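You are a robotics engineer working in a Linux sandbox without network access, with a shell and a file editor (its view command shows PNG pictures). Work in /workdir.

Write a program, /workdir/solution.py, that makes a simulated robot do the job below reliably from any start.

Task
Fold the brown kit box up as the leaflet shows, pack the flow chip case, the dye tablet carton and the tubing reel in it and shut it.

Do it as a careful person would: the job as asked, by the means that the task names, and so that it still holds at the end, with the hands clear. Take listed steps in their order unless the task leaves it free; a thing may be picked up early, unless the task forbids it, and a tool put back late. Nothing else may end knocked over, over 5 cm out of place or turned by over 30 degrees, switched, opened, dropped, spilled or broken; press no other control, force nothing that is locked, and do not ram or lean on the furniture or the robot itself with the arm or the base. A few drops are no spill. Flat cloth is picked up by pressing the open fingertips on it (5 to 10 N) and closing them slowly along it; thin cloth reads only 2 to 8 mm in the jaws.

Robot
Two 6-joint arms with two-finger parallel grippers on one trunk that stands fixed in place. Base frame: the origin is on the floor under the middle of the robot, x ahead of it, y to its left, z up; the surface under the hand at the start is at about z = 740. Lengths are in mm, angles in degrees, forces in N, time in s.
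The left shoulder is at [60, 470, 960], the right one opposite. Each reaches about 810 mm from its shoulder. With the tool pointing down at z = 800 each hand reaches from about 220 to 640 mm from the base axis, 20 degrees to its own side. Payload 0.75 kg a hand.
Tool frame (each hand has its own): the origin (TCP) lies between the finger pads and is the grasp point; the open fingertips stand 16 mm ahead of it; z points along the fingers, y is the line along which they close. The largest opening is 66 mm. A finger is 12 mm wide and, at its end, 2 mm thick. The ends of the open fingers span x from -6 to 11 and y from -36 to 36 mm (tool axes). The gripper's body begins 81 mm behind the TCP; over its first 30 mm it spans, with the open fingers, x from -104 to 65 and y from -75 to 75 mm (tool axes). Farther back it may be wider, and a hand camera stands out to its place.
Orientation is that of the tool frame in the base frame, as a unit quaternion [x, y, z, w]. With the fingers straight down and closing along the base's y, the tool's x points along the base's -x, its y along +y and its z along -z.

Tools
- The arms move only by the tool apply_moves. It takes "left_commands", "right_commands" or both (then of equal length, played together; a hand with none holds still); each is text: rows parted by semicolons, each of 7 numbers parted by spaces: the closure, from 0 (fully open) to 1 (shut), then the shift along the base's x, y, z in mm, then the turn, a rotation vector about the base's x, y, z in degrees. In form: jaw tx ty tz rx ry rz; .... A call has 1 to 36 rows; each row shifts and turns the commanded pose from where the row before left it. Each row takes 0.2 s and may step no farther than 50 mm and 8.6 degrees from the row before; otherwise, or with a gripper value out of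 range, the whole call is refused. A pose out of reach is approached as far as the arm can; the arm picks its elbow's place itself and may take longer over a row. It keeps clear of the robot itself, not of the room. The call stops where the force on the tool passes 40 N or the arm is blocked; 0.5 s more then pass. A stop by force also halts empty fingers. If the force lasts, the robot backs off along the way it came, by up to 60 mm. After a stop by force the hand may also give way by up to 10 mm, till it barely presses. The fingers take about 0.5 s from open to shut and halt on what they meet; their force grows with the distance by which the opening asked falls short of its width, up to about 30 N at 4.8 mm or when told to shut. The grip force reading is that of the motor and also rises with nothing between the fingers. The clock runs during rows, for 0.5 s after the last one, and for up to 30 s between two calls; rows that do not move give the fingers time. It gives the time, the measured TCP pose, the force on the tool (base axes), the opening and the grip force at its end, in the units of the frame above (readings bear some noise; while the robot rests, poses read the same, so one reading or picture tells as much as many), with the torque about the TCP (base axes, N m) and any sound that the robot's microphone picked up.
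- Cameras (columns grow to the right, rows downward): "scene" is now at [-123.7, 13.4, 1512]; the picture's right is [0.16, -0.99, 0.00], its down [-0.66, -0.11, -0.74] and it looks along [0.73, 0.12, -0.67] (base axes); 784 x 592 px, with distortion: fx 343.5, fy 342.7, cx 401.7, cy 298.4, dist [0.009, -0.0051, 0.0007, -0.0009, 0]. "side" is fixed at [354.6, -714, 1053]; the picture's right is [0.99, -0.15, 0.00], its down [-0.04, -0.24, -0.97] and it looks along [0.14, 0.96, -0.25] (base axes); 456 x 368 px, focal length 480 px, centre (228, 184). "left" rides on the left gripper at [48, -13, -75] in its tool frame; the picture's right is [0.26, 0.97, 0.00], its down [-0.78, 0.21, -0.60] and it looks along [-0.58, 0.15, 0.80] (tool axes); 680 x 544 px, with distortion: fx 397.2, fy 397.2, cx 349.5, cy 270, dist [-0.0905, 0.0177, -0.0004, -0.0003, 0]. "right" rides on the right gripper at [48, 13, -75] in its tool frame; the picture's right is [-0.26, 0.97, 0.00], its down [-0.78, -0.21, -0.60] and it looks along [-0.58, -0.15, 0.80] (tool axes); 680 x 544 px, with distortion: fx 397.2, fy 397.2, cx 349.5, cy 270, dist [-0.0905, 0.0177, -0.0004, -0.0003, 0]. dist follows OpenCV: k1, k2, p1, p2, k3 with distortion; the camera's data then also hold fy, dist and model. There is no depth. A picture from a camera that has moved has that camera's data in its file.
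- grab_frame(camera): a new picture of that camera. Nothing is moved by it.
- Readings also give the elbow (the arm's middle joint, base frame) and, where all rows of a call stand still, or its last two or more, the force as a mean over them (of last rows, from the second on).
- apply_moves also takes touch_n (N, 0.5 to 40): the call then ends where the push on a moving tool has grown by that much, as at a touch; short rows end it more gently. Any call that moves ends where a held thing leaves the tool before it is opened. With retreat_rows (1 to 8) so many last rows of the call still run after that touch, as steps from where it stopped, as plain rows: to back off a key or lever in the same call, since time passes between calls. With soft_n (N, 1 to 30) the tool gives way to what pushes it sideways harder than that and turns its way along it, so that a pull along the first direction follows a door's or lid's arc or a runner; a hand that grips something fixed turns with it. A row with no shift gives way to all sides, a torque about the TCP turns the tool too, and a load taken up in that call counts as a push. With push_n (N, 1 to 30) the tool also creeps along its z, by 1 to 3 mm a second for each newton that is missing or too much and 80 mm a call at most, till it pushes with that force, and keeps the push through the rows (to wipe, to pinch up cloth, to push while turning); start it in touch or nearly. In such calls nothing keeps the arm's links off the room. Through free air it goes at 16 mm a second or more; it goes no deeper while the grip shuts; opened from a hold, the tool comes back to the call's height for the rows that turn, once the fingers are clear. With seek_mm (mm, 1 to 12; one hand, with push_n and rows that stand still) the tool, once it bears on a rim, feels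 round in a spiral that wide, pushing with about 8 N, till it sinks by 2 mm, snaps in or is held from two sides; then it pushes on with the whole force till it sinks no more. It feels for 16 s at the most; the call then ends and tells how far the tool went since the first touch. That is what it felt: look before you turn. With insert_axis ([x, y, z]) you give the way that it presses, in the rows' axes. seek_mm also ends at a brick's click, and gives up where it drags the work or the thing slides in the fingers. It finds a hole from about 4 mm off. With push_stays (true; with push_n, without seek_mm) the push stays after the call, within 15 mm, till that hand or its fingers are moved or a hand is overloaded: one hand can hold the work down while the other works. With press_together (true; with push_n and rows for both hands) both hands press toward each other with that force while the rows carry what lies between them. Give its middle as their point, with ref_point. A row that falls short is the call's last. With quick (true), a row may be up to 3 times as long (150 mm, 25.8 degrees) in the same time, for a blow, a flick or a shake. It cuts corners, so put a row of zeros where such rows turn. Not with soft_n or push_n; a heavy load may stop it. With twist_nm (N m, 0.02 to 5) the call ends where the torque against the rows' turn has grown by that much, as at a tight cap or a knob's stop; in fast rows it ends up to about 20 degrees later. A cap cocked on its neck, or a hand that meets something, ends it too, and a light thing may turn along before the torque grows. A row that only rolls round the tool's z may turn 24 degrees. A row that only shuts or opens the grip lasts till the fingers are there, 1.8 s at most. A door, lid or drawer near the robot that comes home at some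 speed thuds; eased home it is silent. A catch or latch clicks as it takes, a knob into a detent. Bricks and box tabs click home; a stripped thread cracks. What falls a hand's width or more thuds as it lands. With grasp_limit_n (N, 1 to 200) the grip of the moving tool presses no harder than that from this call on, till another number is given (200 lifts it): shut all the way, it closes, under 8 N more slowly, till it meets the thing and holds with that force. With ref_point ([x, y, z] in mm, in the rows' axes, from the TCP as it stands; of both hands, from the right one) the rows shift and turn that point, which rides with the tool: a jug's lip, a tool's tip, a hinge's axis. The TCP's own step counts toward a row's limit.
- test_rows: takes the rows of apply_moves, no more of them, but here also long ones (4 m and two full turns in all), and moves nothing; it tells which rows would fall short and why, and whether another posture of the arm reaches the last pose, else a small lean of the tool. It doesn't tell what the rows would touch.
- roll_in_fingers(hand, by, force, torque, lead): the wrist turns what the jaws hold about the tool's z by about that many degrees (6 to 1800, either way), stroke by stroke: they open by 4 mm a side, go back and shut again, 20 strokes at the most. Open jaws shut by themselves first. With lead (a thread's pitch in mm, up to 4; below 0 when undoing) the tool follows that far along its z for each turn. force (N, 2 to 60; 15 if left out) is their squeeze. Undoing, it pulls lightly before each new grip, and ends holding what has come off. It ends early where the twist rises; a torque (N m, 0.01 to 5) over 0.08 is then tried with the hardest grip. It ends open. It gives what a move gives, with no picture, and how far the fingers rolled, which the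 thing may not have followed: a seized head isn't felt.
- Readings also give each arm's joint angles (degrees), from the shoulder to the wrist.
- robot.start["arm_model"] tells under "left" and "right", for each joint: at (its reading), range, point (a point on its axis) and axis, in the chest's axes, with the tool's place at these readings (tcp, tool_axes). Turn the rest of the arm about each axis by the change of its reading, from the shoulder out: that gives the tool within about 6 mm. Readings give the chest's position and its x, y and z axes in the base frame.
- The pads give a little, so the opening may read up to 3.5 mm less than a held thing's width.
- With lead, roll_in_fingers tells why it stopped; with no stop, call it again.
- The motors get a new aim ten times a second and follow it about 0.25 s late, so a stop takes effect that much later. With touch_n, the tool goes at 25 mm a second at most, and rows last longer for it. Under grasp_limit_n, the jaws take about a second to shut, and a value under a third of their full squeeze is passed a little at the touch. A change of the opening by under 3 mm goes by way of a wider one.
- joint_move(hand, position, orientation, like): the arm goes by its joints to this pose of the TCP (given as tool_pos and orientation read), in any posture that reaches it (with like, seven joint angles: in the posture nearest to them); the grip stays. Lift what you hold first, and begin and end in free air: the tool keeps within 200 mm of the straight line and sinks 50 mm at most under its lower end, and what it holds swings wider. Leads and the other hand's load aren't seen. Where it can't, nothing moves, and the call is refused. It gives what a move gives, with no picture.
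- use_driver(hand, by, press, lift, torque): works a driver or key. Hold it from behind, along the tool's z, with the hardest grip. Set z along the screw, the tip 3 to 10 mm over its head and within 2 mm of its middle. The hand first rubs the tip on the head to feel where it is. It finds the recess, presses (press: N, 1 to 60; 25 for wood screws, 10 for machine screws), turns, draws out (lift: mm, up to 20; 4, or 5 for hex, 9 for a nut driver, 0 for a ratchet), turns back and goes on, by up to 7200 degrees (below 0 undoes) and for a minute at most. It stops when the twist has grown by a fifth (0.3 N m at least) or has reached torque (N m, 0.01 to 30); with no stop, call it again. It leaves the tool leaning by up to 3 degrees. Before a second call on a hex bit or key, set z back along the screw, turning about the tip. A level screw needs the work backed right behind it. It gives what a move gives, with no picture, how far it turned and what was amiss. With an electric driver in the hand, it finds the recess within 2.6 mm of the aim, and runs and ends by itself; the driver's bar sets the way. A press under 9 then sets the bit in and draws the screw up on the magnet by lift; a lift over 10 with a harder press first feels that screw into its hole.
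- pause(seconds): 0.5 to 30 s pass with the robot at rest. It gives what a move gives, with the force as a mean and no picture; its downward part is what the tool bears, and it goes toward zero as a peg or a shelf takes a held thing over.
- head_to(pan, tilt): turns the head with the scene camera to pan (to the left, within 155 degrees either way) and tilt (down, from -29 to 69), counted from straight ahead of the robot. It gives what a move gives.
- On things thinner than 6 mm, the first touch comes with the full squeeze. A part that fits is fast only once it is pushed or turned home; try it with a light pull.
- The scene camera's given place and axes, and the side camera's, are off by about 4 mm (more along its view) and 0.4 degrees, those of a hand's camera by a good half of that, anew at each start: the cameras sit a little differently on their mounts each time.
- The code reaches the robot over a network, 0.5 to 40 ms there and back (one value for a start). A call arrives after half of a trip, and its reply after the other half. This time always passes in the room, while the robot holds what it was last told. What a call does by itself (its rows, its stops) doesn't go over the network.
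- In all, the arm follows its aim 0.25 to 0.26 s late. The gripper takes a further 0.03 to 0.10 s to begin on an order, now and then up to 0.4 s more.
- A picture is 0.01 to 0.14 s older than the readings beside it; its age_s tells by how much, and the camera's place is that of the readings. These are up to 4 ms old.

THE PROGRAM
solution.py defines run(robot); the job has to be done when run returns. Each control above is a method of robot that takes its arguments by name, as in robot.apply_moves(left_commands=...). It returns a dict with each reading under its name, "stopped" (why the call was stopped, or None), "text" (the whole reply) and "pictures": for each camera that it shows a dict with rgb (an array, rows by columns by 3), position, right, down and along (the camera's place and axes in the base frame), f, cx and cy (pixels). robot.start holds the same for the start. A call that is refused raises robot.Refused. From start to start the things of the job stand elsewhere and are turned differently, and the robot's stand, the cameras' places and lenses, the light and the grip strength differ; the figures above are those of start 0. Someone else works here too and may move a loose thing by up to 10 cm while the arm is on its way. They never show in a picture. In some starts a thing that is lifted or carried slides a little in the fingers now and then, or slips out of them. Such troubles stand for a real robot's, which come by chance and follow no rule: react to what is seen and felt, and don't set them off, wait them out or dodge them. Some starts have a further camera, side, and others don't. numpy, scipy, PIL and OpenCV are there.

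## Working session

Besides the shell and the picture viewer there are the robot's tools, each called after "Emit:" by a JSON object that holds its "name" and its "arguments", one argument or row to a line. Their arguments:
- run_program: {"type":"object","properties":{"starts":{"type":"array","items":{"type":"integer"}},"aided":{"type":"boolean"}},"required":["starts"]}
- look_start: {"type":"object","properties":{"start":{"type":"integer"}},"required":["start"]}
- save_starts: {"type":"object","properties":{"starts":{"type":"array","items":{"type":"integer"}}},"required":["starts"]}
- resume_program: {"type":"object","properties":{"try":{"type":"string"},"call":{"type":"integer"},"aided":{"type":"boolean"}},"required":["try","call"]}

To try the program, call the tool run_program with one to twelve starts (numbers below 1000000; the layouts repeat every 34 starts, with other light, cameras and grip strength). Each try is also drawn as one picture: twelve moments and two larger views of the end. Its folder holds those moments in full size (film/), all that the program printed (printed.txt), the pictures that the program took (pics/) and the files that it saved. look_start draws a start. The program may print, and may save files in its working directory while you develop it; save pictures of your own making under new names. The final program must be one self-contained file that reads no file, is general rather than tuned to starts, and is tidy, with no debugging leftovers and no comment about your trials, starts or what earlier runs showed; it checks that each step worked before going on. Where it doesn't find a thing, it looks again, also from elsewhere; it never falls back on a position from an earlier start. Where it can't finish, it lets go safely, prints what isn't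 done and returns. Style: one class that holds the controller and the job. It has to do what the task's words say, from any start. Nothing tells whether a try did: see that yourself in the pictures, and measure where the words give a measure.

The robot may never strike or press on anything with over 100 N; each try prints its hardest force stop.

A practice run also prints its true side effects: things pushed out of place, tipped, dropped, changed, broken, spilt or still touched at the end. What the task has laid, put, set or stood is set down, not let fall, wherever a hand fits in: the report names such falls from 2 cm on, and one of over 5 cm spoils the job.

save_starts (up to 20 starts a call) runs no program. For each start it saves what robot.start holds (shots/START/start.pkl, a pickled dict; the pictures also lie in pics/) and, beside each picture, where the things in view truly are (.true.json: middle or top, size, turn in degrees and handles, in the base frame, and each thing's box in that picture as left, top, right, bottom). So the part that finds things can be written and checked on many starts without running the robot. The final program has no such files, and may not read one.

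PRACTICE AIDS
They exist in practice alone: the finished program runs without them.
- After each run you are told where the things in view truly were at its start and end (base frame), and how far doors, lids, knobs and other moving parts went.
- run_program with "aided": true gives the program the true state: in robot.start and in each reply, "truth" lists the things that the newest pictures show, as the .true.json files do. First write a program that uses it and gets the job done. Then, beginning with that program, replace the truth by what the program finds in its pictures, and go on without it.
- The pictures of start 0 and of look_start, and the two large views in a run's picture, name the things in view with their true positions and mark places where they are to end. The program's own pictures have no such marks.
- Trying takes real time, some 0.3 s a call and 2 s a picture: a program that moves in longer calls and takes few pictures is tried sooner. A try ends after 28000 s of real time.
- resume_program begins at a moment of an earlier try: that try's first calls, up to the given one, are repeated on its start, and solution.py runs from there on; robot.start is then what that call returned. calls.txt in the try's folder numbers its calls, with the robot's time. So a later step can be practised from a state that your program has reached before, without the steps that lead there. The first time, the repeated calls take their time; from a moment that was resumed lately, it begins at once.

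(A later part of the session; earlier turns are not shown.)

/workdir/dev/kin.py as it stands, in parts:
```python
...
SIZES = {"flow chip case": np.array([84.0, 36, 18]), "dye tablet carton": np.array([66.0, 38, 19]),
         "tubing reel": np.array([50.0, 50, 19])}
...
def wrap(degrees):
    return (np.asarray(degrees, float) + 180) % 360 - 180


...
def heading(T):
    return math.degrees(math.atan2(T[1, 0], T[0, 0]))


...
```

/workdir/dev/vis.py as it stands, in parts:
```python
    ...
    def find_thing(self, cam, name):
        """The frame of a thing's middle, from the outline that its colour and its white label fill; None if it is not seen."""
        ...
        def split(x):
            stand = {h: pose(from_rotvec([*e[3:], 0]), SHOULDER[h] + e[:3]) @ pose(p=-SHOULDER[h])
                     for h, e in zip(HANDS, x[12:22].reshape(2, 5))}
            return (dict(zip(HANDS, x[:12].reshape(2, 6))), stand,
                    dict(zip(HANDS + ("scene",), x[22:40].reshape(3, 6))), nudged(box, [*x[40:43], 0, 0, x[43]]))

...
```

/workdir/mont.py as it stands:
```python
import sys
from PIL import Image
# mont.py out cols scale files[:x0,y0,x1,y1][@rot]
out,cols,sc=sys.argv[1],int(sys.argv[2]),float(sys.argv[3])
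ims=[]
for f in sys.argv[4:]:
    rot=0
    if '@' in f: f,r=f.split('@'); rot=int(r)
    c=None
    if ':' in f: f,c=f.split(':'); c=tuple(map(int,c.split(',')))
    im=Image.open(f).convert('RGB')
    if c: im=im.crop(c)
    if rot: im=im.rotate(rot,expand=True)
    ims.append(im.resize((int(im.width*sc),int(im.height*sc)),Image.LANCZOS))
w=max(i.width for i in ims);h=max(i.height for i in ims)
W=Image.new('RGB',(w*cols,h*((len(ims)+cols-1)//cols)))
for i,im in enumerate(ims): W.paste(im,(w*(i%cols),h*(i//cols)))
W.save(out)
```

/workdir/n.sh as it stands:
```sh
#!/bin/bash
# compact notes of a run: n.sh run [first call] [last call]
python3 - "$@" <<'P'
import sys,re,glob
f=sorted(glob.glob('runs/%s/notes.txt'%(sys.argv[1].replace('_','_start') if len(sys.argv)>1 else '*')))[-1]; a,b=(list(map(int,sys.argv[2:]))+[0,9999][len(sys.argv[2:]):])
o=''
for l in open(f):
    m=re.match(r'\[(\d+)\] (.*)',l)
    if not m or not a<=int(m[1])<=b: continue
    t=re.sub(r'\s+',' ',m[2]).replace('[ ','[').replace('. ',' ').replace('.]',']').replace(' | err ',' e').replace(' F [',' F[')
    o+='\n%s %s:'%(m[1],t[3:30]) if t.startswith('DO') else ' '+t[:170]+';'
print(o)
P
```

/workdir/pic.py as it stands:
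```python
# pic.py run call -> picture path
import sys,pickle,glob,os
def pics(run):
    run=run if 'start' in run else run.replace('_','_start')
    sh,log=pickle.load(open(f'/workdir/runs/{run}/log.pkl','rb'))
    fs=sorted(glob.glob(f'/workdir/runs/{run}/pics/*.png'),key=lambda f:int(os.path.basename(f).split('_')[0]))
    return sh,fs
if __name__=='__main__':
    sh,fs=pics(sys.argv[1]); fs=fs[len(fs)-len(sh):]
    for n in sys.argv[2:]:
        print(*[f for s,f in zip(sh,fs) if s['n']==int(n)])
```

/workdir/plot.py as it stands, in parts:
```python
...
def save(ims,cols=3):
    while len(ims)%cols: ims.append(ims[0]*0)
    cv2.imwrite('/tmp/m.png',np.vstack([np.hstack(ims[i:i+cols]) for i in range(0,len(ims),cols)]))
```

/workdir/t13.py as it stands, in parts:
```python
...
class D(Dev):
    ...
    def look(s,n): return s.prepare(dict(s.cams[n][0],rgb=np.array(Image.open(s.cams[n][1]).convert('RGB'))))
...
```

Emit:
{"name": "run_program", "arguments": {
  "starts": [1,3,4,6,9,10,11,12],
  "aided": true
}}

```text
start 1: the program ran to its end; ended at 115 s after 57 calls; force stops 0; side effects: none; picture: runs/049_start1/film.png
truly, at the start (base frame, mm): brown kit box middle [366.0, 23.0, 741.0], turned 149.0 degrees; flow chip case middle [406.0, 277.0, 749.0], turned -19.0 degrees; brown kit box inside top [365.0, 22.0, 743.0], turned 149.0 degrees; dye tablet carton middle [480.0, 377.0, 749.0], turned -176.0 degrees; tubing reel middle [431.0, -431.0, 749.0], turned -108.0 degrees; brown kit box inner wall middle [449.0, 160.0, 741.0], turned to -0.0 degrees (shut 90.0, open 0.0); brown kit box wall top middle [434.0, 135.0, 741.0], turned to -0.0 degrees (shut 90.0, open 0.0); brown kit box right front ear middle [328.0, 166.0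, 741.0], turned to -0.0 degrees (shut 90.0, open 0.0); brown kit box front wall middle [419.0, 111.0, 741.0], turned to -0.0 degrees (shut 90.0, open 0.0); brown kit box back wall middle [313.0, -64.0, 741.0], turned to -0.0 degrees (shut 90.0, open 0.0); brown kit box lid middle [263.0, -147.0, 741.0], turned to 0.0 degrees (shut 90.0, open 0.0); brown kit box right back ear middle [222.0, -9.0, 741.0], turned to 0.0 degrees (shut 90.0, open 0.0); brown kit box right lid wing middle [179.0, -100.0, 741.0], turned to 0.0 degrees (shut 90.0, open 0.0); brown kit box left lid wing middle [344.0, -200.0, 741.0], turned to 0.0 degrees (shut 90.0, open 0.0); brown kit box left back ear middle [405.0, -119.0, 741.0], turned to 0.0 degrees (shut 90.0, open 0.0); brown kit box lid flap middle [215.0, -226.0, 741.0], turned to 0.0 degrees (shut 90.0, open 0.0)
truly, at the end (base frame, mm): brown kit box middle [366.0, 23.0, 741.0], turned 149.0 degrees; flow chip case middle [340.0, 340.0, 749.0], turned -19.0 degrees; brown kit box inside top [365.0, 22.0, 743.0], turned 149.0 degrees; dye tablet carton middle [480.0, 377.0, 749.0], turned -176.0 degrees; tubing reel middle [431.0, -431.0, 749.0], turned -108.0 degrees; brown kit box left lid wing middle [344.0, -200.0, 741.0], turned to 0.0 degrees (shut 90.0, open 0.0); brown kit box lid flap middle [215.0, -226.0, 741.0], turned to 0.0 degrees (shut 90.0, open 0.0); brown kit box right front ear middle [328.0, 166.0, 741.0], turned to -0.0 degrees (shut 90.0, open 0.0); brown kit box inner wall middle [449.0, 160.0, 741.0], turned to -0.0 degrees (shut 90.0, open 0.0); brown kit box lid middle [263.0, -147.0, 741.0], turned to 0.0 degrees (shut 90.0, open 0.0); brown kit box wall top middle [434.0, 135.0, 741.0], turned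 to -0.0 degrees (shut 90.0, open 0.0); brown kit box left back ear middle [405.0, -119.0, 741.0], turned to 0.0 degrees (shut 90.0, open 0.0); brown kit box front wall middle [419.0, 111.0, 741.0], turned to -0.0 degrees (shut 90.0, open 0.0); brown kit box right side middle [274.0, 79.0, 741.0], turned to -0.0 degrees (shut 90.0, open 0.0); brown kit box back wall middle [313.0, -64.0, 741.0], turned to -0.0 degrees (shut 90.0, open 0.0); brown kit box right lid wing middle [179.0, -100.0, 741.0], turned to 0.0 degrees (shut 90.0, open 0.0)
truly, parts that move: brown kit box inner wall turns from 90 (shut) to 0 (open) degrees: -0 at the start, -0 to -0 on the way, -0 at the end; brown kit box wall top turns from 90 (shut) to 0 (open) degrees: -0 at the start, -0 to -0 on the way, -0 at the end; brown kit box right front ear turns from 90 (shut) to 0 (open) degrees: -0 at the start, -0 to -0 on the way, -0 at the end; brown kit box front wall turns from 90 (shut) to 0 (open) degrees: -0 at the start, -0 to -0 on the way, -0 at the end; brown kit box back wall turns from 90 (shut) to 0 (open) degrees: -0 at the start, -0 to -0 on the way, -0 at the end; brown kit box lid turns from 90 (shut) to 0 (open) degrees: 0 at the start, 0 to 0 on the way, 0 at the end; brown kit box right back ear turns from 90 (shut) to 0 (open) degrees: 0 at the start, 0 to 0 on the way, 0 at the end; brown kit box right lid wing turns from 90 (shut) to 0 (open) degrees: 0 at the start, 0 to 0 on the way, 0 at the end
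EXCEPTION

start 3: the program ran to its end; ended at 35 s after 18 calls; force stops 0; side effects: none; picture: runs/049_start3/film.png
truly, at the start (base frame, mm): brown kit box middle [450.0, 32.0, 741.0], turned 168.0 degrees; flow chip case middle [578.0, 276.0, 749.0], turned 16.0 degrees; brown kit box inside top [450.0, 30.0, 743.0], turned 168.0 degrees; dye tablet carton middle [460.0, 310.0, 749.0], turned -54.0 degrees; tubing reel middle [434.0, -351.0, 749.0], turned -164.0 degrees; brown kit box right front ear middle [366.0, 154.0, 741.0], turned to -0.0 degrees (shut 90.0, open 0.0); brown kit box right back ear middle [325.0, -46.0, 741.0], turned to 0.0 degrees (shut 90.0, open 0.0); brown kit box right lid wing middle [315.0, -147.0, 741.0], turned to 0.0 degrees (shut 90.0, open 0.0); brown kit box back wall middle [430.0, -68.0, 741.0], turned to -0.0 degrees (shut 90.0, open 0.0); brown kit box inner wall middle [482.0, 188.0, 741.0], turned to -0.0 degrees (shut 90.0, open 0.0); brown kit box wall top middle [477.0, 161.0, 741.0], turned to -0.0 degrees (shut 90.0, open 0.0); brown kit box lid middle [410.0, -163.0, 741.0], turned to -0.0 degrees (shut 90.0, open 0.0); brown kit box front wall middle [471.0, 132.0, 741.0], turned to -0.0 degrees (shut 90.0, open 0.0); brown kit box right side middle [345.0, 54.0, 741.0], turned to -0.0 degrees (shut 90.0, open 0.0); brown kit box lid flap middle [392.0, -254.0, 741.0], turned to 0.0 degrees (shut 90.0, open 0.0); brown kit box left back ear middle [535.0, -89.0, 741.0], turned to 0.0 degrees (shut 90.0, open 0.0)
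truly, at the end (base frame, mm): brown kit box middle [450.0, 32.0, 741.0], turned 168.0 degrees; flow chip case middle [578.0, 276.0, 749.0], turned 16.0 degrees; brown kit box inside top [450.0, 30.0, 743.0], turned 168.0 degrees; dye tablet carton middle [460.0, 310.0, 749.0], turned -54.0 degrees; tubing reel middle [434.0, -351.0, 749.0], turned -164.0 degrees; brown kit box back wall middle [430.0, -68.0, 741.0], turned to -0.0 degrees (shut 90.0, open 0.0); brown kit box right back ear middle [325.0, -46.0, 741.0], turned to 0.0 degrees (shut 90.0, open 0.0); brown kit box lid middle [410.0, -163.0, 741.0], turned to -0.0 degrees (shut 90.0, open 0.0); brown kit box right lid wing middle [315.0, -147.0, 741.0], turned to 0.0 degrees (shut 90.0, open 0.0); brown kit box right side middle [345.0, 54.0, 741.0], turned to -0.0 degrees (shut 90.0, open 0.0); brown kit box left back ear middle [535.0, -89.0, 741.0], turned to 0.0 degrees (shut 90.0, open 0.0); brown kit box left lid wing middle [504.0, -186.0, 741.0], turned to 0.0 degrees (shut 90.0, open 0.0); brown kit box lid flap middle [392.0, -254.0, 741.0], turned to 0.0 degrees (shut 90.0, open 0.0); brown kit box left side middle [555.0, 10.0, 741.0], turned to -0.0 degrees (shut 90.0, open 0.0); brown kit box front wall middle [471.0, 132.0, 741.0], turned to -0.0 degrees (shut 90.0, open 0.0); brown kit box right front ear middle [366.0, 154.0, 741.0], turned to -0.0 degrees (shut 90.0, open 0.0)
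truly, parts that move: brown kit box right front ear turns from 90 (shut) to 0 (open) degrees: -0 at the start, -0 to -0 on the way, -0 at the end; brown kit box right back ear turns from 90 (shut) to 0 (open) degrees: 0 at the start, 0 to 0 on the way, 0 at the end; brown kit box right lid wing turns from 90 (shut) to 0 (open) degrees: 0 at the start, 0 to 0 on the way, 0 at the end; brown kit box back wall turns from 90 (shut) to 0 (open) degrees: -0 at the start, -0 to -0 on the way, -0 at the end; brown kit box inner wall turns from 90 (shut) to 0 (open) degrees: -0 at the start, -0 to -0 on the way, -0 at the end; brown kit box wall top turns from 90 (shut) to 0 (open) degrees: -0 at the start, -0 to -0 on the way, -0 at the end; brown kit box lid turns from 90 (shut) to 0 (open) degrees: -0 at the start, -0 to -0 on the way, -0 at the end; brown kit box front wall turns from 90 (shut) to 0 (open) degrees: -0 at the start, -0 to -0 on the way, -0 at the end
EXCEPTION

start 4: the program ran to its end; ended at 117 s after 58 calls; force stops 0; side effects: none; picture: runs/049_start4/film.png
truly, at the start (base frame, mm): brown kit box middle [340.0, 18.0, 741.0], turned 19.0 degrees; flow chip case middle [450.0, 328.0, 749.0], turned -151.0 degrees; brown kit box inside top [340.0, 19.0, 743.0], turned 19.0 degrees; dye tablet carton middle [303.0, 400.0, 749.0], turned -50.0 degrees; tubing reel middle [484.0, -228.0, 749.0], turned -80.0 degrees; brown kit box right lid wing middle [366.0, 240.0, 741.0], turned to 0.0 degrees (shut 90.0, open 0.0); brown kit box right back ear middle [409.0, 149.0, 741.0], turned to 0.0 degrees (shut 90.0, open 0.0); brown kit box left side middle [239.0, -17.0, 741.0], turned to 0.0 degrees (shut 90.0, open 0.0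); brown kit box lid flap middle [246.0, 294.0, 741.0], turned to 0.0 degrees (shut 90.0, open 0.0); brown kit box left front ear middle [272.0, -114.0, 741.0], turned to -0.0 degrees (shut 90.0, open 0.0); brown kit box lid middle [276.0, 206.0, 741.0], turned to -0.0 degrees (shut 90.0, open 0.0); brown kit box front wall middle [373.0, -79.0, 741.0], turned to -0.0 degrees (shut 90.0, open 0.0); brown kit box wall top middle [383.0, -106.0, 741.0], turned to -0.0 degrees (shut 90.0, open 0.0); brown kit box left back ear middle [206.0, 79.0, 741.0], turned to 0.0 degrees (shut 90.0, open 0.0); brown kit box inner wall middle [392.0, -133.0, 741.0], turned to -0.0 degrees (shut 90.0, open 0.0); brown kit box back wall middle [307.0, 114.0, 741.0], turned to -0.0 degrees (shut 90.0, open 0.0)
truly, at the end (base frame, mm): brown kit box middle [340.0, 18.0, 741.0], turned 19.0 degrees; flow chip case middle [454.0, 438.0, 749.0], turned -151.0 degrees; brown kit box inside top [340.0, 19.0, 743.0], turned 19.0 degrees; dye tablet carton middle [303.0, 400.0, 749.0], turned -50.0 degrees; tubing reel middle [484.0, -228.0, 749.0], turned -80.0 degrees; brown kit box lid flap middle [246.0, 294.0, 741.0], turned to 0.0 degrees (shut 90.0, open 0.0); brown kit box right lid wing middle [366.0, 240.0, 741.0], turned to 0.0 degrees (shut 90.0, open 0.0); brown kit box lid middle [276.0, 206.0, 741.0], turned to -0.0 degrees (shut 90.0, open 0.0); brown kit box right back ear middle [409.0, 149.0, 741.0], turned to 0.0 degrees (shut 90.0, open 0.0); brown kit box inner wall middle [392.0, -133.0, 741.0], turned to -0.0 degrees (shut 90.0, open 0.0); brown kit box left lid wing middle [184.0, 178.0, 741.0], turned to 0.0 degrees (shut 90.0, open 0.0); brown kit box back wall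 middle [307.0, 114.0, 741.0], turned to -0.0 degrees (shut 90.0, open 0.0); brown kit box left front ear middle [272.0, -114.0, 741.0], turned to -0.0 degrees (shut 90.0, open 0.0); brown kit box wall top middle [383.0, -106.0, 741.0], turned to -0.0 degrees (shut 90.0, open 0.0); brown kit box front wall middle [373.0, -79.0, 741.0], turned to -0.0 degrees (shut 90.0, open 0.0); brown kit box left back ear middle [206.0, 79.0, 741.0], turned to 0.0 degrees (shut 90.0, open 0.0)
truly, parts that move: brown kit box right lid wing turns from 90 (shut) to 0 (open) degrees: 0 at the start, 0 to 0 on the way, 0 at the end; brown kit box right back ear turns from 90 (shut) to 0 (open) degrees: 0 at the start, 0 to 0 on the way, 0 at the end; brown kit box left side turns from 90 (shut) to 0 (open) degrees: 0 at the start, 0 to 0 on the way, 0 at the end; brown kit box lid flap turns from 90 (shut) to 0 (open) degrees: 0 at the start, 0 to 0 on the way, 0 at the end; brown kit box left front ear turns from 90 (shut) to 0 (open) degrees: -0 at the start, -0 to -0 on the way, -0 at the end; brown kit box lid turns from 90 (shut) to 0 (open) degrees: -0 at the start, -0 to -0 on the way, -0 at the end; brown kit box front wall turns from 90 (shut) to 0 (open) degrees: -0 at the start, -0 to -0 on the way, -0 at the end; brown kit box wall top turns from 90 (shut) to 0 (open) degrees: -0 at the start, -0 to -0 on the way, -0 at the end
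EXCEPTION

start 6: the program ran to its end; ended at 114 s after 57 calls; force stops 0; side effects: none; picture: runs/049_start6/film.png
truly, at the start (base frame, mm): brown kit box middle [382.0, 20.0, 741.0], turned -157.0 degrees; flow chip case middle [316.0, 262.0, 749.0], turned 122.0 degrees; brown kit box inside top [382.0, 18.0, 743.0], turned -157.0 degrees; dye tablet carton middle [374.0, 384.0, 749.0], turned -64.0 degrees; tubing reel middle [387.0, -392.0, 749.0], turned 65.0 degrees; brown kit box left front ear middle [440.0, 156.0, 741.0], turned to -0.0 degrees (shut 90.0, open 0.0); brown kit box inner wall middle [319.0, 167.0, 741.0], turned to -0.0 degrees (shut 90.0, open 0.0); brown kit box wall top middle [330.0, 140.0, 741.0], turned to -0.0 degrees (shut 90.0, open 0.0); brown kit box right side middle [283.0, -22.0, 741.0], turned to -0.0 degrees (shut 90.0, open 0.0); brown kit box front wall middle [342.0, 114.0, 741.0], turned to -0.0 degrees (shut 90.0, open 0.0); brown kit box right back ear middle [323.0, -116.0, 741.0], turned to 0.0 degrees (shut 90.0, open 0.0); brown kit box left side middle [480.0, 62.0, 741.0], turned to -0.0 degrees (shut 90.0, open 0.0); brown kit box back wall middle [422.0, -74.0, 741.0], turned to -0.0 degrees (shut 90.0, open 0.0); brown kit box right front ear middle [243.0, 72.0, 741.0], turned to -0.0 degrees (shut 90.0, open 0.0); brown kit box right lid wing middle [372.0, -204.0, 741.0], turned to 0.0 degrees (shut 90.0, open 0.0); brown kit box lid middle [460.0, -164.0, 741.0], turned to 0.0 degrees (shut 90.0, open 0.0)
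truly, at the end (base frame, mm): brown kit box middle [382.0, 20.0, 741.0], turned -157.0 degrees; flow chip case middle [512.0, 355.0, 749.0], turned -162.0 degrees; brown kit box inside top [382.0, 18.0, 743.0], turned -157.0 degrees; dye tablet carton middle [374.0, 384.0, 749.0], turned -64.0 degrees; tubing reel middle [387.0, -392.0, 749.0], turned 65.0 degrees; brown kit box right lid wing middle [372.0, -204.0, 741.0], turned to 0.0 degrees (shut 90.0, open 0.0); brown kit box inner wall middle [319.0, 167.0, 741.0], turned to -0.0 degrees (shut 90.0, open 0.0); brown kit box lid flap middle [496.0, -249.0, 741.0], turned to 0.0 degrees (shut 90.0, open 0.0); brown kit box wall top middle [330.0, 140.0, 741.0], turned to -0.0 degrees (shut 90.0, open 0.0); brown kit box left front ear middle [440.0, 156.0, 741.0], turned to -0.0 degrees (shut 90.0, open 0.0); brown kit box lid middle [460.0, -164.0, 741.0], turned to 0.0 degrees (shut 90.0, open 0.0); brown kit box front wall middle [342.0, 114.0, 741.0], turned to -0.0 degrees (shut 90.0, open 0.0); brown kit box right back ear middle [323.0, -116.0, 741.0], turned to 0.0 degrees (shut 90.0, open 0.0); brown kit box right front ear middle [243.0, 72.0, 741.0], turned to -0.0 degrees (shut 90.0, open 0.0); brown kit box back wall middle [422.0, -74.0, 741.0], turned to -0.0 degrees (shut 90.0, open 0.0); brown kit box left lid wing middle [550.0, -129.0, 741.0], turned to 0.0 degrees (shut 90.0, open 0.0)
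truly, parts that move: brown kit box left front ear turns from 90 (shut) to 0 (open) degrees: -0 at the start, -0 to -0 on the way, -0 at the end; brown kit box inner wall turns from 90 (shut) to 0 (open) degrees: -0 at the start, -0 to -0 on the way, -0 at the end; brown kit box wall top turns from 90 (shut) to 0 (open) degrees: -0 at the start, -0 to -0 on the way, -0 at the end; brown kit box right side turns from 90 (shut) to 0 (open) degrees: -0 at the start, -0 to -0 on the way, -0 at the end; brown kit box front wall turns from 90 (shut) to 0 (open) degrees: -0 at the start, -0 to -0 on the way, -0 at the end; brown kit box right back ear turns from 90 (shut) to 0 (open) degrees: 0 at the start, 0 to 0 on the way, 0 at the end; brown kit box left side turns from 90 (shut) to 0 (open) degrees: -0 at the start, -0 to -0 on the way, -0 at the end; brown kit box back wall turns from 90 (shut) to 0 (open) degrees: -0 at the start, -0 to -0 on the way, -0 at the end
EXCEPTION

start 9: the program ran to its end; ended at 79 s after 34 calls; force stops 0; side effects: none; picture: runs/049_start9/film.png
truly, at the start (base frame, mm): brown kit box middle [470.0, 89.0, 741.0], turned 152.0 degrees; flow chip case middle [391.0, 271.0, 749.0], turned 21.0 degrees; brown kit box inside top [469.0, 87.0, 743.0], turned 152.0 degrees; dye tablet carton middle [374.0, 359.0, 749.0], turned -31.0 degrees; tubing reel middle [521.0, -333.0, 749.0], turned 34.0 degrees; brown kit box right front ear middle [424.0, 230.0, 741.0], turned to -0.0 degrees (shut 90.0, open 0.0); brown kit box right side middle [375.0, 140.0, 741.0], turned to -0.0 degrees (shut 90.0, open 0.0); brown kit box lid middle [375.0, -86.0, 741.0], turned to -0.0 degrees (shut 90.0, open 0.0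); brown kit box right lid wing middle [289.0, -43.0, 741.0], turned to 0.0 degrees (shut 90.0, open 0.0); brown kit box back wall middle [421.0, -1.0, 741.0], turned to -0.0 degrees (shut 90.0, open 0.0); brown kit box right back ear middle [327.0, 50.0, 741.0], turned to 0.0 degrees (shut 90.0, open 0.0); brown kit box front wall middle [518.0, 179.0, 741.0], turned to -0.0 degrees (shut 90.0, open 0.0); brown kit box wall top middle [532.0, 204.0, 741.0], turned to -0.0 degrees (shut 90.0, open 0.0); brown kit box inner wall middle [546.0, 229.0, 741.0], turned to -0.0 degrees (shut 90.0, open 0.0); brown kit box lid flap middle [331.0, -168.0, 741.0], turned to 0.0 degrees (shut 90.0, open 0.0); brown kit box left lid wing middle [458.0, -135.0, 741.0], turned to 0.0 degrees (shut 90.0, open 0.0)
truly, at the end (base frame, mm): brown kit box middle [470.0, 89.0, 741.0], turned 152.0 degrees; flow chip case middle [391.0, 271.0, 749.0], turned 21.0 degrees; brown kit box inside top [469.0, 87.0, 743.0], turned 152.0 degrees; dye tablet carton middle [374.0, 359.0, 749.0], turned -31.0 degrees; tubing reel middle [521.0, -333.0, 749.0], turned 34.0 degrees; brown kit box right lid wing middle [289.0, -43.0, 741.0], turned to 0.0 degrees (shut 90.0, open 0.0); brown kit box lid middle [375.0, -86.0, 741.0], turned to -0.0 degrees (shut 90.0, open 0.0); brown kit box right back ear middle [327.0, 50.0, 741.0], turned to 0.0 degrees (shut 90.0, open 0.0); brown kit box back wall middle [421.0, -1.0, 741.0], turned to -0.0 degrees (shut 90.0, open 0.0); brown kit box lid flap middle [331.0, -168.0, 741.0], turned to 0.0 degrees (shut 90.0, open 0.0); brown kit box left lid wing middle [458.0, -135.0, 741.0], turned to 0.0 degrees (shut 90.0, open 0.0); brown kit box right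 side middle [375.0, 140.0, 741.0], turned to -0.0 degrees (shut 90.0, open 0.0); brown kit box left back ear middle [515.0, -51.0, 741.0], turned to 0.0 degrees (shut 90.0, open 0.0); brown kit box right front ear middle [424.0, 230.0, 741.0], turned to -0.0 degrees (shut 90.0, open 0.0); brown kit box left side middle [564.0, 38.0, 741.0], turned to -0.0 degrees (shut 90.0, open 0.0); brown kit box inner wall middle [546.0, 229.0, 741.0], turned to -0.0 degrees (shut 90.0, open 0.0)
truly, parts that move: brown kit box right front ear turns from 90 (shut) to 0 (open) degrees: -0 at the start, -0 to -0 on the way, -0 at the end; brown kit box right side turns from 90 (shut) to 0 (open) degrees: -0 at the start, -0 to -0 on the way, -0 at the end; brown kit box lid turns from 90 (shut) to 0 (open) degrees: -0 at the start, -0 to -0 on the way, -0 at the end; brown kit box right lid wing turns from 90 (shut) to 0 (open) degrees: 0 at the start, 0 to 0 on the way, 0 at the end; brown kit box back wall turns from 90 (shut) to 0 (open) degrees: -0 at the start, -0 to -0 on the way, -0 at the end; brown kit box right back ear turns from 90 (shut) to 0 (open) degrees: 0 at the start, 0 to 0 on the way, 0 at the end; brown kit box front wall turns from 90 (shut) to 0 (open) degrees: -0 at the start, -0 to -0 on the way, -0 at the end; brown kit box wall top turns from 90 (shut) to 0 (open) degrees: -0 at the start, -0 to -0 on the way, -0 at the end
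EXCEPTION

start 10: the program ran to its end; ended at 113 s after 55 calls; force stops 0; side effects: none; picture: runs/049_start10/film.png
truly, at the start (base frame, mm): brown kit box middle [365.0, 40.0, 741.0], turned 157.0 degrees; flow chip case middle [366.0, 267.0, 749.0], turned 17.0 degrees; brown kit box inside top [365.0, 38.0, 743.0], turned 157.0 degrees; dye tablet carton middle [476.0, 302.0, 749.0], turned -46.0 degrees; tubing reel middle [453.0, -258.0, 749.0], turned 31.0 degrees; brown kit box back wall middle [325.0, -54.0, 741.0], turned to -0.0 degrees (shut 90.0, open 0.0); brown kit box right back ear middle [227.0, -12.0, 741.0], turned to 0.0 degrees (shut 90.0, open 0.0); brown kit box lid middle [287.0, -143.0, 741.0], turned to 0.0 degrees (shut 90.0, open 0.0); brown kit box right lid wing middle [197.0, -108.0, 741.0], turned to 0.0 degrees (shut 90.0, open 0.0); brown kit box right side middle [267.0, 82.0, 741.0], turned to -0.0 degrees (shut 90.0, open 0.0); brown kit box left back ear middle [424.0, -96.0, 741.0], turned to 0.0 degrees (shut 90.0, open 0.0); brown kit box inner wall middle [428.0, 187.0, 741.0], turned to -0.0 degrees (shut 90.0, open 0.0); brown kit box left lid wing middle [375.0, -184.0, 741.0], turned to 0.0 degrees (shut 90.0, open 0.0); brown kit box wall top middle [417.0, 161.0, 741.0], turned to -0.0 degrees (shut 90.0, open 0.0); brown kit box lid flap middle [251.0, -228.0, 741.0], turned to 0.0 degrees (shut 90.0, open 0.0); brown kit box right front ear middle [307.0, 176.0, 741.0], turned to -0.0 degrees (shut 90.0, open 0.0)
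truly, at the end (base frame, mm): brown kit box middle [365.0, 40.0, 741.0], turned 157.0 degrees; flow chip case middle [336.0, 338.0, 749.0], turned 41.0 degrees; brown kit box inside top [365.0, 38.0, 743.0], turned 157.0 degrees; dye tablet carton middle [476.0, 302.0, 749.0], turned -46.0 degrees; tubing reel middle [453.0, -258.0, 749.0], turned 31.0 degrees; brown kit box lid flap middle [251.0, -228.0, 741.0], turned to 0.0 degrees (shut 90.0, open 0.0); brown kit box right front ear middle [307.0, 176.0, 741.0], turned to -0.0 degrees (shut 90.0, open 0.0); brown kit box left lid wing middle [375.0, -184.0, 741.0], turned to 0.0 degrees (shut 90.0, open 0.0); brown kit box inner wall middle [428.0, 187.0, 741.0], turned to -0.0 degrees (shut 90.0, open 0.0); brown kit box wall top middle [417.0, 161.0, 741.0], turned to -0.0 degrees (shut 90.0, open 0.0); brown kit box lid middle [287.0, -143.0, 741.0], turned to 0.0 degrees (shut 90.0, open 0.0); brown kit box front wall middle [406.0, 134.0, 741.0], turned to -0.0 degrees (shut 90.0, open 0.0); brown kit box left back ear middle [424.0, -96.0, 741.0], turned to 0.0 degrees (shut 90.0, open 0.0); brown kit box right side middle [267.0, 82.0, 741.0], turned to -0.0 degrees (shut 90.0, open 0.0); brown kit box right lid wing middle [197.0, -108.0, 741.0], turned to 0.0 degrees (shut 90.0, open 0.0); brown kit box left front ear middle [504.0, 92.0, 741.0], turned to -0.0 degrees (shut 90.0, open 0.0)
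truly, parts that move: brown kit box back wall turns from 90 (shut) to 0 (open) degrees: -0 at the start, -0 to -0 on the way, -0 at the end; brown kit box right back ear turns from 90 (shut) to 0 (open) degrees: 0 at the start, 0 to 0 on the way, 0 at the end; brown kit box lid turns from 90 (shut) to 0 (open) degrees: 0 at the start, 0 to 0 on the way, 0 at the end; brown kit box right lid wing turns from 90 (shut) to 0 (open) degrees: 0 at the start, 0 to 0 on the way, 0 at the end; brown kit box right side turns from 90 (shut) to 0 (open) degrees: -0 at the start, -0 to -0 on the way, -0 at the end; brown kit box left back ear turns from 90 (shut) to 0 (open) degrees: 0 at the start, 0 to 0 on the way, 0 at the end; brown kit box inner wall turns from 90 (shut) to 0 (open) degrees: -0 at the start, -0 to -0 on the way, -0 at the end; brown kit box left lid wing turns from 90 (shut) to 0 (open) degrees: 0 at the start, 0 to 0 on the way, 0 at the end
EXCEPTION

start 11: the program ran to its end; ended at 99 s after 47 calls; force stops 0; side effects: none; picture: runs/049_start11/film.png
truly, at the start (base frame, mm): brown kit box middle [476.0, 87.0, 741.0], turned 168.0 degrees; flow chip case middle [333.0, 276.0, 749.0], turned 2.0 degrees; brown kit box inside top [475.0, 85.0, 743.0], turned 168.0 degrees; dye tablet carton middle [384.0, 395.0, 749.0], turned -130.0 degrees; tubing reel middle [431.0, -352.0, 749.0], turned 50.0 degrees; brown kit box right front ear middle [391.0, 209.0, 741.0], turned to -0.0 degrees (shut 90.0, open 0.0); brown kit box right side middle [371.0, 108.0, 741.0], turned to -0.0 degrees (shut 90.0, open 0.0); brown kit box front wall middle [496.0, 187.0, 741.0], turned to -0.0 degrees (shut 90.0, open 0.0); brown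 kit box wall top middle [502.0, 215.0, 741.0], turned to -0.0 degrees (shut 90.0, open 0.0); brown kit box inner wall middle [508.0, 243.0, 741.0], turned to -0.0 degrees (shut 90.0, open 0.0); brown kit box right lid wing middle [341.0, -92.0, 741.0], turned to 0.0 degrees (shut 90.0, open 0.0); brown kit box right back ear middle [350.0, 9.0, 741.0], turned to 0.0 degrees (shut 90.0, open 0.0); brown kit box lid middle [436.0, -108.0, 741.0], turned to 0.0 degrees (shut 90.0, open 0.0); brown kit box lid flap middle [417.0, -199.0, 741.0], turned to 0.0 degrees (shut 90.0, open 0.0); brown kit box left front ear middle [601.0, 166.0, 741.0], turned to -0.0 degrees (shut 90.0, open 0.0); brown kit box back wall middle [455.0, -13.0, 741.0], turned to -0.0 degrees (shut 90.0, open 0.0)
truly, at the end (base frame, mm): brown kit box middle [476.0, 87.0, 741.0], turned 168.0 degrees; flow chip case middle [333.0, 276.0, 749.0], turned 2.0 degrees; brown kit box inside top [475.0, 85.0, 743.0], turned 168.0 degrees; dye tablet carton middle [384.0, 395.0, 749.0], turned -130.0 degrees; tubing reel middle [431.0, -352.0, 749.0], turned 50.0 degrees; brown kit box right front ear middle [391.0, 209.0, 741.0], turned to -0.0 degrees (shut 90.0, open 0.0); brown kit box lid flap middle [417.0, -199.0, 741.0], turned to 0.0 degrees (shut 90.0, open 0.0); brown kit box inner wall middle [508.0, 243.0, 741.0], turned to -0.0 degrees (shut 90.0, open 0.0); brown kit box wall top middle [502.0, 215.0, 741.0], turned to -0.0 degrees (shut 90.0, open 0.0); brown kit box front wall middle [496.0, 187.0, 741.0], turned to -0.0 degrees (shut 90.0, open 0.0); brown kit box right side middle [371.0, 108.0, 741.0], turned to -0.0 degrees (shut 90.0, open 0.0); brown kit box right lid wing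 middle [341.0, -92.0, 741.0], turned to 0.0 degrees (shut 90.0, open 0.0); brown kit box lid middle [436.0, -108.0, 741.0], turned to 0.0 degrees (shut 90.0, open 0.0); brown kit box left lid wing middle [530.0, -131.0, 741.0], turned to 0.0 degrees (shut 90.0, open 0.0); brown kit box left front ear middle [601.0, 166.0, 741.0], turned to -0.0 degrees (shut 90.0, open 0.0); brown kit box right back ear middle [350.0, 9.0, 741.0], turned to 0.0 degrees (shut 90.0, open 0.0)
truly, parts that move: brown kit box right front ear turns from 90 (shut) to 0 (open) degrees: -0 at the start, -0 to -0 on the way, -0 at the end; brown kit box right side turns from 90 (shut) to 0 (open) degrees: -0 at the start, -0 to -0 on the way, -0 at the end; brown kit box front wall turns from 90 (shut) to 0 (open) degrees: -0 at the start, -0 to -0 on the way, -0 at the end; brown kit box wall top turns from 90 (shut) to 0 (open) degrees: -0 at the start, -0 to -0 on the way, -0 at the end; brown kit box inner wall turns from 90 (shut) to 0 (open) degrees: -0 at the start, -0 to -0 on the way, -0 at the end; brown kit box right lid wing turns from 90 (shut) to 0 (open) degrees: 0 at the start, 0 to 0 on the way, 0 at the end; brown kit box right back ear turns from 90 (shut) to 0 (open) degrees: 0 at the start, 0 to 0 on the way, 0 at the end; brown kit box lid turns from 90 (shut) to 0 (open) degrees: 0 at the start, 0 to 0 on the way, 0 at the end
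Setback: the flow chip case is not where it was
EXCEPTION

start 12: the program ran to its end; ended at 113 s after 55 calls; force stops 0; side effects: none; picture: runs/049_start12/film.png
truly, at the start (base frame, mm): brown kit box middle [464.0, 38.0, 741.0], turned 160.0 degrees; flow chip case middle [395.0, 312.0, 749.0], turned 59.0 degrees; brown kit box inside top [463.0, 36.0, 743.0], turned 160.0 degrees; dye tablet carton middle [550.0, 342.0, 749.0], turned 153.0 degrees; tubing reel middle [503.0, -309.0, 749.0], turned -59.0 degrees; brown kit box right lid wing middle [305.0, -121.0, 741.0], turned to 0.0 degrees (shut 90.0, open 0.0); brown kit box lid middle [397.0, -150.0, 741.0], turned to -0.0 degrees (shut 90.0, open 0.0); brown kit box right back ear middle [329.0, -22.0, 741.0], turned to 0.0 degrees (shut 90.0, open 0.0); brown kit box back wall middle [430.0, -58.0, 741.0], turned to -0.0 degrees (shut 90.0, open 0.0); brown kit box lid flap middle [367.0, -237.0, 741.0], turned to 0.0 degrees (shut 90.0, open 0.0); brown kit box left lid wing middle [487.0, -185.0, 741.0], turned to 0.0 degrees (shut 90.0, open 0.0); brown kit box right side middle [363.0, 74.0, 741.0], turned to -0.0 degrees (shut 90.0, open 0.0); brown kit box left back ear middle [531.0, -94.0, 741.0], turned to 0.0 degrees (shut 90.0, open 0.0); brown kit box right front ear middle [397.0, 170.0, 741.0], turned to -0.0 degrees (shut 90.0, open 0.0); brown kit box left side middle [565.0, 2.0, 741.0], turned to -0.0 degrees (shut 90.0, open 0.0); brown kit box front wall middle [498.0, 134.0, 741.0], turned to -0.0 degrees (shut 90.0, open 0.0)
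truly, at the end (base frame, mm): brown kit box middle [464.0, 38.0, 741.0], turned 160.0 degrees; flow chip case middle [395.0, 312.0, 749.0], turned 59.0 degrees; brown kit box inside top [463.0, 36.0, 743.0], turned 160.0 degrees; dye tablet carton middle [550.0, 342.0, 749.0], turned 153.0 degrees; tubing reel middle [497.0, -454.0, 749.0], turned -60.0 degrees; brown kit box lid flap middle [367.0, -237.0, 741.0], turned to 0.0 degrees (shut 90.0, open 0.0); brown kit box right front ear middle [397.0, 170.0, 741.0], turned to -0.0 degrees (shut 90.0, open 0.0); brown kit box lid middle [397.0, -150.0, 741.0], turned to -0.0 degrees (shut 90.0, open 0.0); brown kit box left lid wing middle [487.0, -185.0, 741.0], turned to 0.0 degrees (shut 90.0, open 0.0); brown kit box right lid wing middle [305.0, -121.0, 741.0], turned to 0.0 degrees (shut 90.0, open 0.0); brown kit box inner wall middle [517.0, 188.0, 741.0], turned to -0.0 degrees (shut 90.0, open 0.0); brown kit box wall top middle [508.0, 162.0, 741.0], turned to -0.0 degrees (shut 90.0, open 0.0); brown kit box front wall middle [498.0, 134.0, 741.0], turned to -0.0 degrees (shut 90.0, open 0.0); brown kit box right side middle [363.0, 74.0, 741.0], turned to -0.0 degrees (shut 90.0, open 0.0); brown kit box back wall middle [430.0, -58.0, 741.0], turned to -0.0 degrees (shut 90.0, open 0.0); brown kit box left back ear middle [531.0, -94.0, 741.0], turned to 0.0 degrees (shut 90.0, open 0.0)
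truly, parts that move: brown kit box right lid wing turns from 90 (shut) to 0 (open) degrees: 0 at the start, 0 to 0 on the way, 0 at the end; brown kit box lid turns from 90 (shut) to 0 (open) degrees: -0 at the start, -0 to -0 on the way, -0 at the end; brown kit box right back ear turns from 90 (shut) to 0 (open) degrees: 0 at the start, 0 to 0 on the way, 0 at the end; brown kit box back wall turns from 90 (shut) to 0 (open) degrees: -0 at the start, -0 to -0 on the way, -0 at the end; brown kit box lid flap turns from 90 (shut) to 0 (open) degrees: 0 at the start, 0 to 0 on the way, 0 at the end; brown kit box left lid wing turns from 90 (shut) to 0 (open) degrees: 0 at the start, 0 to 0 on the way, 0 at the end; brown kit box right side turns from 90 (shut) to 0 (open) degrees: -0 at the start, -0 to -0 on the way, -0 at the end; brown kit box left back ear turns from 90 (shut) to 0 (open) degrees: 0 at the start, 0 to 0 on the way, 0 at the end
EXCEPTION
```

```bash
cd /workdir; for k in 1 3 9 11; do ./n.sh 049_$k; done
```

```text
 ~> box=[361 24 149]; cal 0.27; station [380 60] 180.00;
39 move_thing flow chip case: plan left 0.04 [1 0 0 0]; seen [3.15 0.76 0 ] 1.2329457; EXC ValueError('operands could not be broadcast together with shapes (5,) (3,) ') [('<genexpr>', 1707), ('report', 1707), ('track', 1730), ('observe', 1459)];
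 EXC RuntimeError('no reach to [[340.0, 350.0, 980.0]]') [('move', 511), ('move', 1756), ('calibrate', 786), ('survey', 1581)];
 EXC RuntimeError('no reach to [[340.0, -350.0, 980.0]]') [('move', 511), ('move', 1756), ('calibrate', 786), ('survey', 1581)];
 ~> box=[475 85 168]; cal 0.36; station [390 60] 180.00;
39 move_thing flow chip case: plan left 0.00 [1 0 0 0]; SETBACK the flow chip case is not where it was; EXC ValueError('operands could not be broadcast together with shapes (5,) (3,) ') [('<genexpr>', 1707), ('report', 1707), ('track', 1730), ('observe', 1459)];
```

```bash
cd /workdir && cat runs/049_start11/notes.txt | cut -c1-100; python3 - <<'E'
from pic import pics
sh,fs=pics('049_11'); fs=fs[len(fs)-len(sh):]
for s,f in list(zip(sh,fs))[-8:]: print(s['n'],s['name'],f)
print(sh[-4]['state']['things'].keys(), sh[-1]['state']['things'].keys())
E
```

```text
[39] ~> box=[475  85 168]
[39] cal 0.36
[39] station [390.  60.] 180.00
[39] DO move_thing flow chip case
[39] plan left 0.00 [1. 0. 0. 0.]
[41] SETBACK the flow chip case is not where it was
[47] EXC ValueError('operands could not be broadcast together with shapes (5,) (3,) ') [('<genexpr>'
36 scene /workdir/runs/049_start11/pics/047_scene.png
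37 scene /workdir/runs/049_start11/pics/048_scene.png
38 left /workdir/runs/049_start11/pics/049_left.png
39 right /workdir/runs/049_start11/pics/050_right.png
41 left /workdir/runs/049_start11/pics/053_left.png
45 scene /workdir/runs/049_start11/pics/058_scene.png
46 left /workdir/runs/049_start11/pics/059_left.png
47 right /workdir/runs/049_start11/pics/060_right.png
dict_keys(['dye tablet carton', 'tubing reel']) dict_keys(['dye tablet carton', 'tubing reel'])
```

```bash
cd /workdir && python3 mont.py /tmp/m.png 3 0.6 runs/049_start11/pics/048_scene.png runs/049_start11/pics/049_left.png runs/049_start11/pics/053_left.png; cat t14.py | head -20
```

```text
# overlay: t14.py run call [zoom] -> /tmp/m.png (green truth, red fit) on card map (M=1) or rgb
import sys; from t13 import *
c=[c for c in cases(sys.argv[1]) if c[1][-1]['n']==int(sys.argv[2])][0]; Z=float((sys.argv+[1.5])[3])
run,sh,fs=c; cams,names=sh[0]['track']; seen={}
if len(names)==1 and len(cams)==3: names=GROUP.get(names[0],names)
for s in sh: seen.update(s['truth'])
t=D(sh[0]['state']); t.robot=type('R',(),{'truth':seen})
if seen: t.cheat(seen)
d=D(sh[0]['state']); d.cams={s['name']:(s,f) for s,f in zip(sh,fs)}; KitPacker.track(d,[d.look(c) for c in cams],*names); ims=[]
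for n in cams:
    cam=d.look(n); v=d.card_view(cam,15); x,y=int(round(cam['cx']-v['cx'])),int(round(cam['cy']-v['cy'])); h,w=v['card'].shape; z=Z*(2 if n=='scene' else 1)
    im=cam['rgb'][y:y+h,x:x+w] if not os.environ.get('M') else np.uint8(np.dstack([v['card']*50+90]*2+[np.clip(v['edges'][...,0]+v['edges'][...,2]+.5,0,1)*250]))
    im=cv2.resize(im,None,fx=z,fy=z,interpolation=cv2.INTER_CUBIC)
    for o,col in ((t,(0,255,0)),(d,(255,0,0))):
        for k,p in PANELS.items(): cv2.polylines(im,[np.int32(16*((project(v,carry(o.box@panel_frame(k,o.angles),[(*q,1.5) for q in p.corners]))+.5)*z-.5))],True,col,1,cv2.LINE_AA,4)
    ims.append(im)
H=max(i.shape[0] for i in ims); Image.fromarray(np.hstack([np.pad(i,((0,H-i.shape[0]),(0,0),(0,0))) for i in ims])).save('/tmp/m.png'); print({k:round(v) for k,v in d.angles.items() if v})
```

View /tmp/m.png

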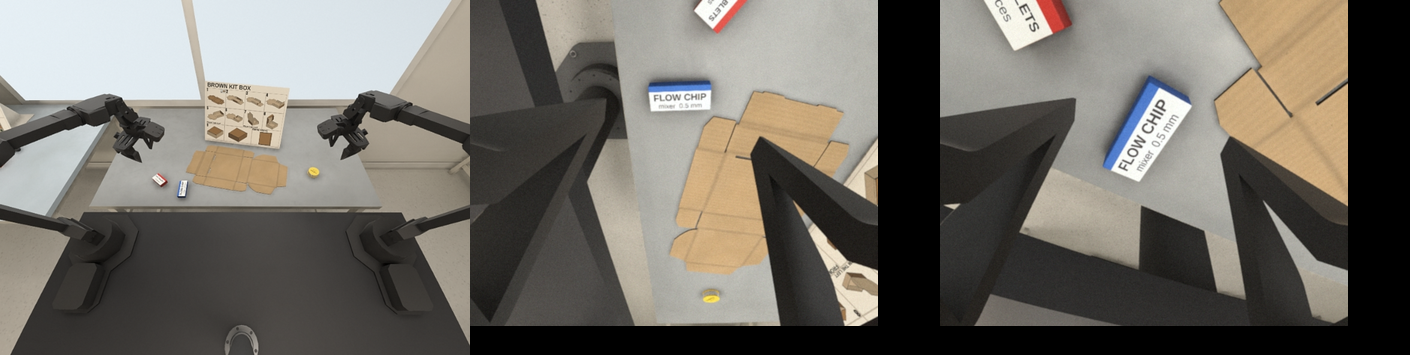

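```bash
cd /workdir && sed -n 1,25p t13.py | cut -c1-220; cat > t15.py <<'E'
# t15.py run call: find_thing on that picture
import sys; from t13 import *
from pic import pics
sh,fs=pics(sys.argv[1]); fs=fs[len(fs)-len(sh):]
for s,f in zip(sh,fs):
    if s['n'] in map(int,sys.argv[2:]):
        d=D(s['state']); d.cams={s['name']:(s,f)}; cam=d.look(s['name'])
        for n in SIZES:
            T=d.find_thing(cam,n); print(s['n'],s['name'],n,None if T is None else (T[:3,3].round(),round(heading(T))),round(float(d.score),2), s['truth'].get(n,{}).get('centre'),s['truth'].get(n,{}).get('yaw'))
E
python3 t15.py 049_11 37 38 41
```

```text
# offline tracker test: t13.py runs... (env P="TH=.." overrides, V=1 verbose, S=step)
import sys,os,time,pickle,numpy as np,multiprocessing as mp
from PIL import Image
from pic import pics
src=''.join(open('/workdir/dev/'+f+'.py').read() for f in ('kin','ctl','vis','plan','job','main','dbg')).replace("open('notes.txt', 'w')","None"); exec(compile(src,'src','exec'))
cv2.setNumThreads(1)
TH,GR,BASE,EW,SW,PRIOR,PRIOR2,DIL=.11,.04,.25,5,2,20,10,.4
exec(os.environ.get('P',''))
GROUP={'back':('back','lid'),'lid':('back','lid','flap'),'front':('front','inner','top'),'flap':('flap','lid','back')}
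class D(Dev):
    def __init__(s,st): s.__dict__.update(pickle.loads(pickle.dumps(st))); s.evals=0; s.aim={h:Way(*w) for h,w in s.aim.items()}
    def note(s,*a): pass
    def look(s,n): return s.prepare(dict(s.cams[n][0],rgb=np.array(Image.open(s.cams[n][1]).convert('RGB'))))
def cases(run):
    sh,fs=pics(run); fs=fs[len(fs)-len(sh):]; i=0
    while i<len(sh):
        if 'track' in sh[i]:
            k=len(sh[i]['track'][0]); yield run,sh[i:i+k],fs[i:i+k]; i+=k
        else: i+=1
def one(c):
    run,sh,fs=c; cams,names=sh[0]['track']; seen={}
    if len(names)==1 and len(cams)==3: names=GROUP.get(names[0],names)
    for s in sh: seen.update(s['truth'])
    t=D(sh[0]['state']); t.robot=type('R',(),{'truth':seen}); t.cheat(seen); A=truth_angles(seen)
    d=D(sh[0]['state']); d.cams={s['name']:(s,f) for s,f in zip(sh,fs)}; t0=time.process_time(); before=dict(d.angles); b0=difference(t.box,d.box)[[0,1,5]]
37 scene flow chip case (array([365., 286., 750.]), 15) 1.18 [333.0, 276.0, 749.0] 2.0
37 scene dye tablet carton (array([390., 392., 751.]), 43) 1.31 [384.0, 395.0, 749.0] -130.0
37 scene tubing reel (array([ 424., -354.,  751.]), 0) 1.85 [431.0, -352.0, 749.0] 50.0
38 left flow chip case (array([336., 275., 750.]), 2) 1.35 [333.0, 276.0, 749.0] 2.0
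38 left dye tablet carton (array([389., 393., 751.]), 48) 0.55 [384.0, 395.0, 749.0] -130.0
38 left tubing reel (array([ 423., -350.,  751.]), 0) 2.03 [431.0, -352.0, 749.0] 50.0
41 left flow chip case (array([336., 275., 750.]), 2) 1.34 [333.0, 276.0, 749.0] 2.0
41 left dye tablet carton None 0.5 [384.0, 395.0, 749.0] -130.0
41 left tubing reel None 0.5 [431.0, -352.0, 749.0] 50.0
```

```bash
cd /workdir && cat >> /tmp/a.py <<'E'
E
python3 - <<'E'
from t13 import *
sh,fs=pics('049_11'); fs=fs[len(fs)-len(sh):]
s,f=[(s,f) for s,f in zip(sh,fs) if s['n']==37][0]
d=D(s['state']); d.cams={s['name']:(s,f)}; cam=d.look('scene')
crop=np.s_[280:345,275:340]
pale=cam['colour'][crop].min(-1); neutral=np.abs(cam['brown'][crop])<.08
thr=1.07*np.percentile(np.append(pale[neutral&(pale>.6)],1),45); print(thr, pale.max())
hue,sat,val=cv2.split(cv2.cvtColor(cam['colour'],cv2.COLOR_RGB2HSV)); col=((np.abs(wrap(hue-218))<16)&(sat>.25)&(val>.25))[crop]
ims=[cam['rgb'][crop],np.uint8(np.dstack([neutral&(pale>thr),cam['free'][crop]*.3,col])*255)]
Image.fromarray(cv2.resize(np.hstack(ims),None,fx=6,fy=6,interpolation=cv2.INTER_NEAREST)).save('/tmp/m.png')
E
```

```text
1.0104453206062318 1.4593848
```

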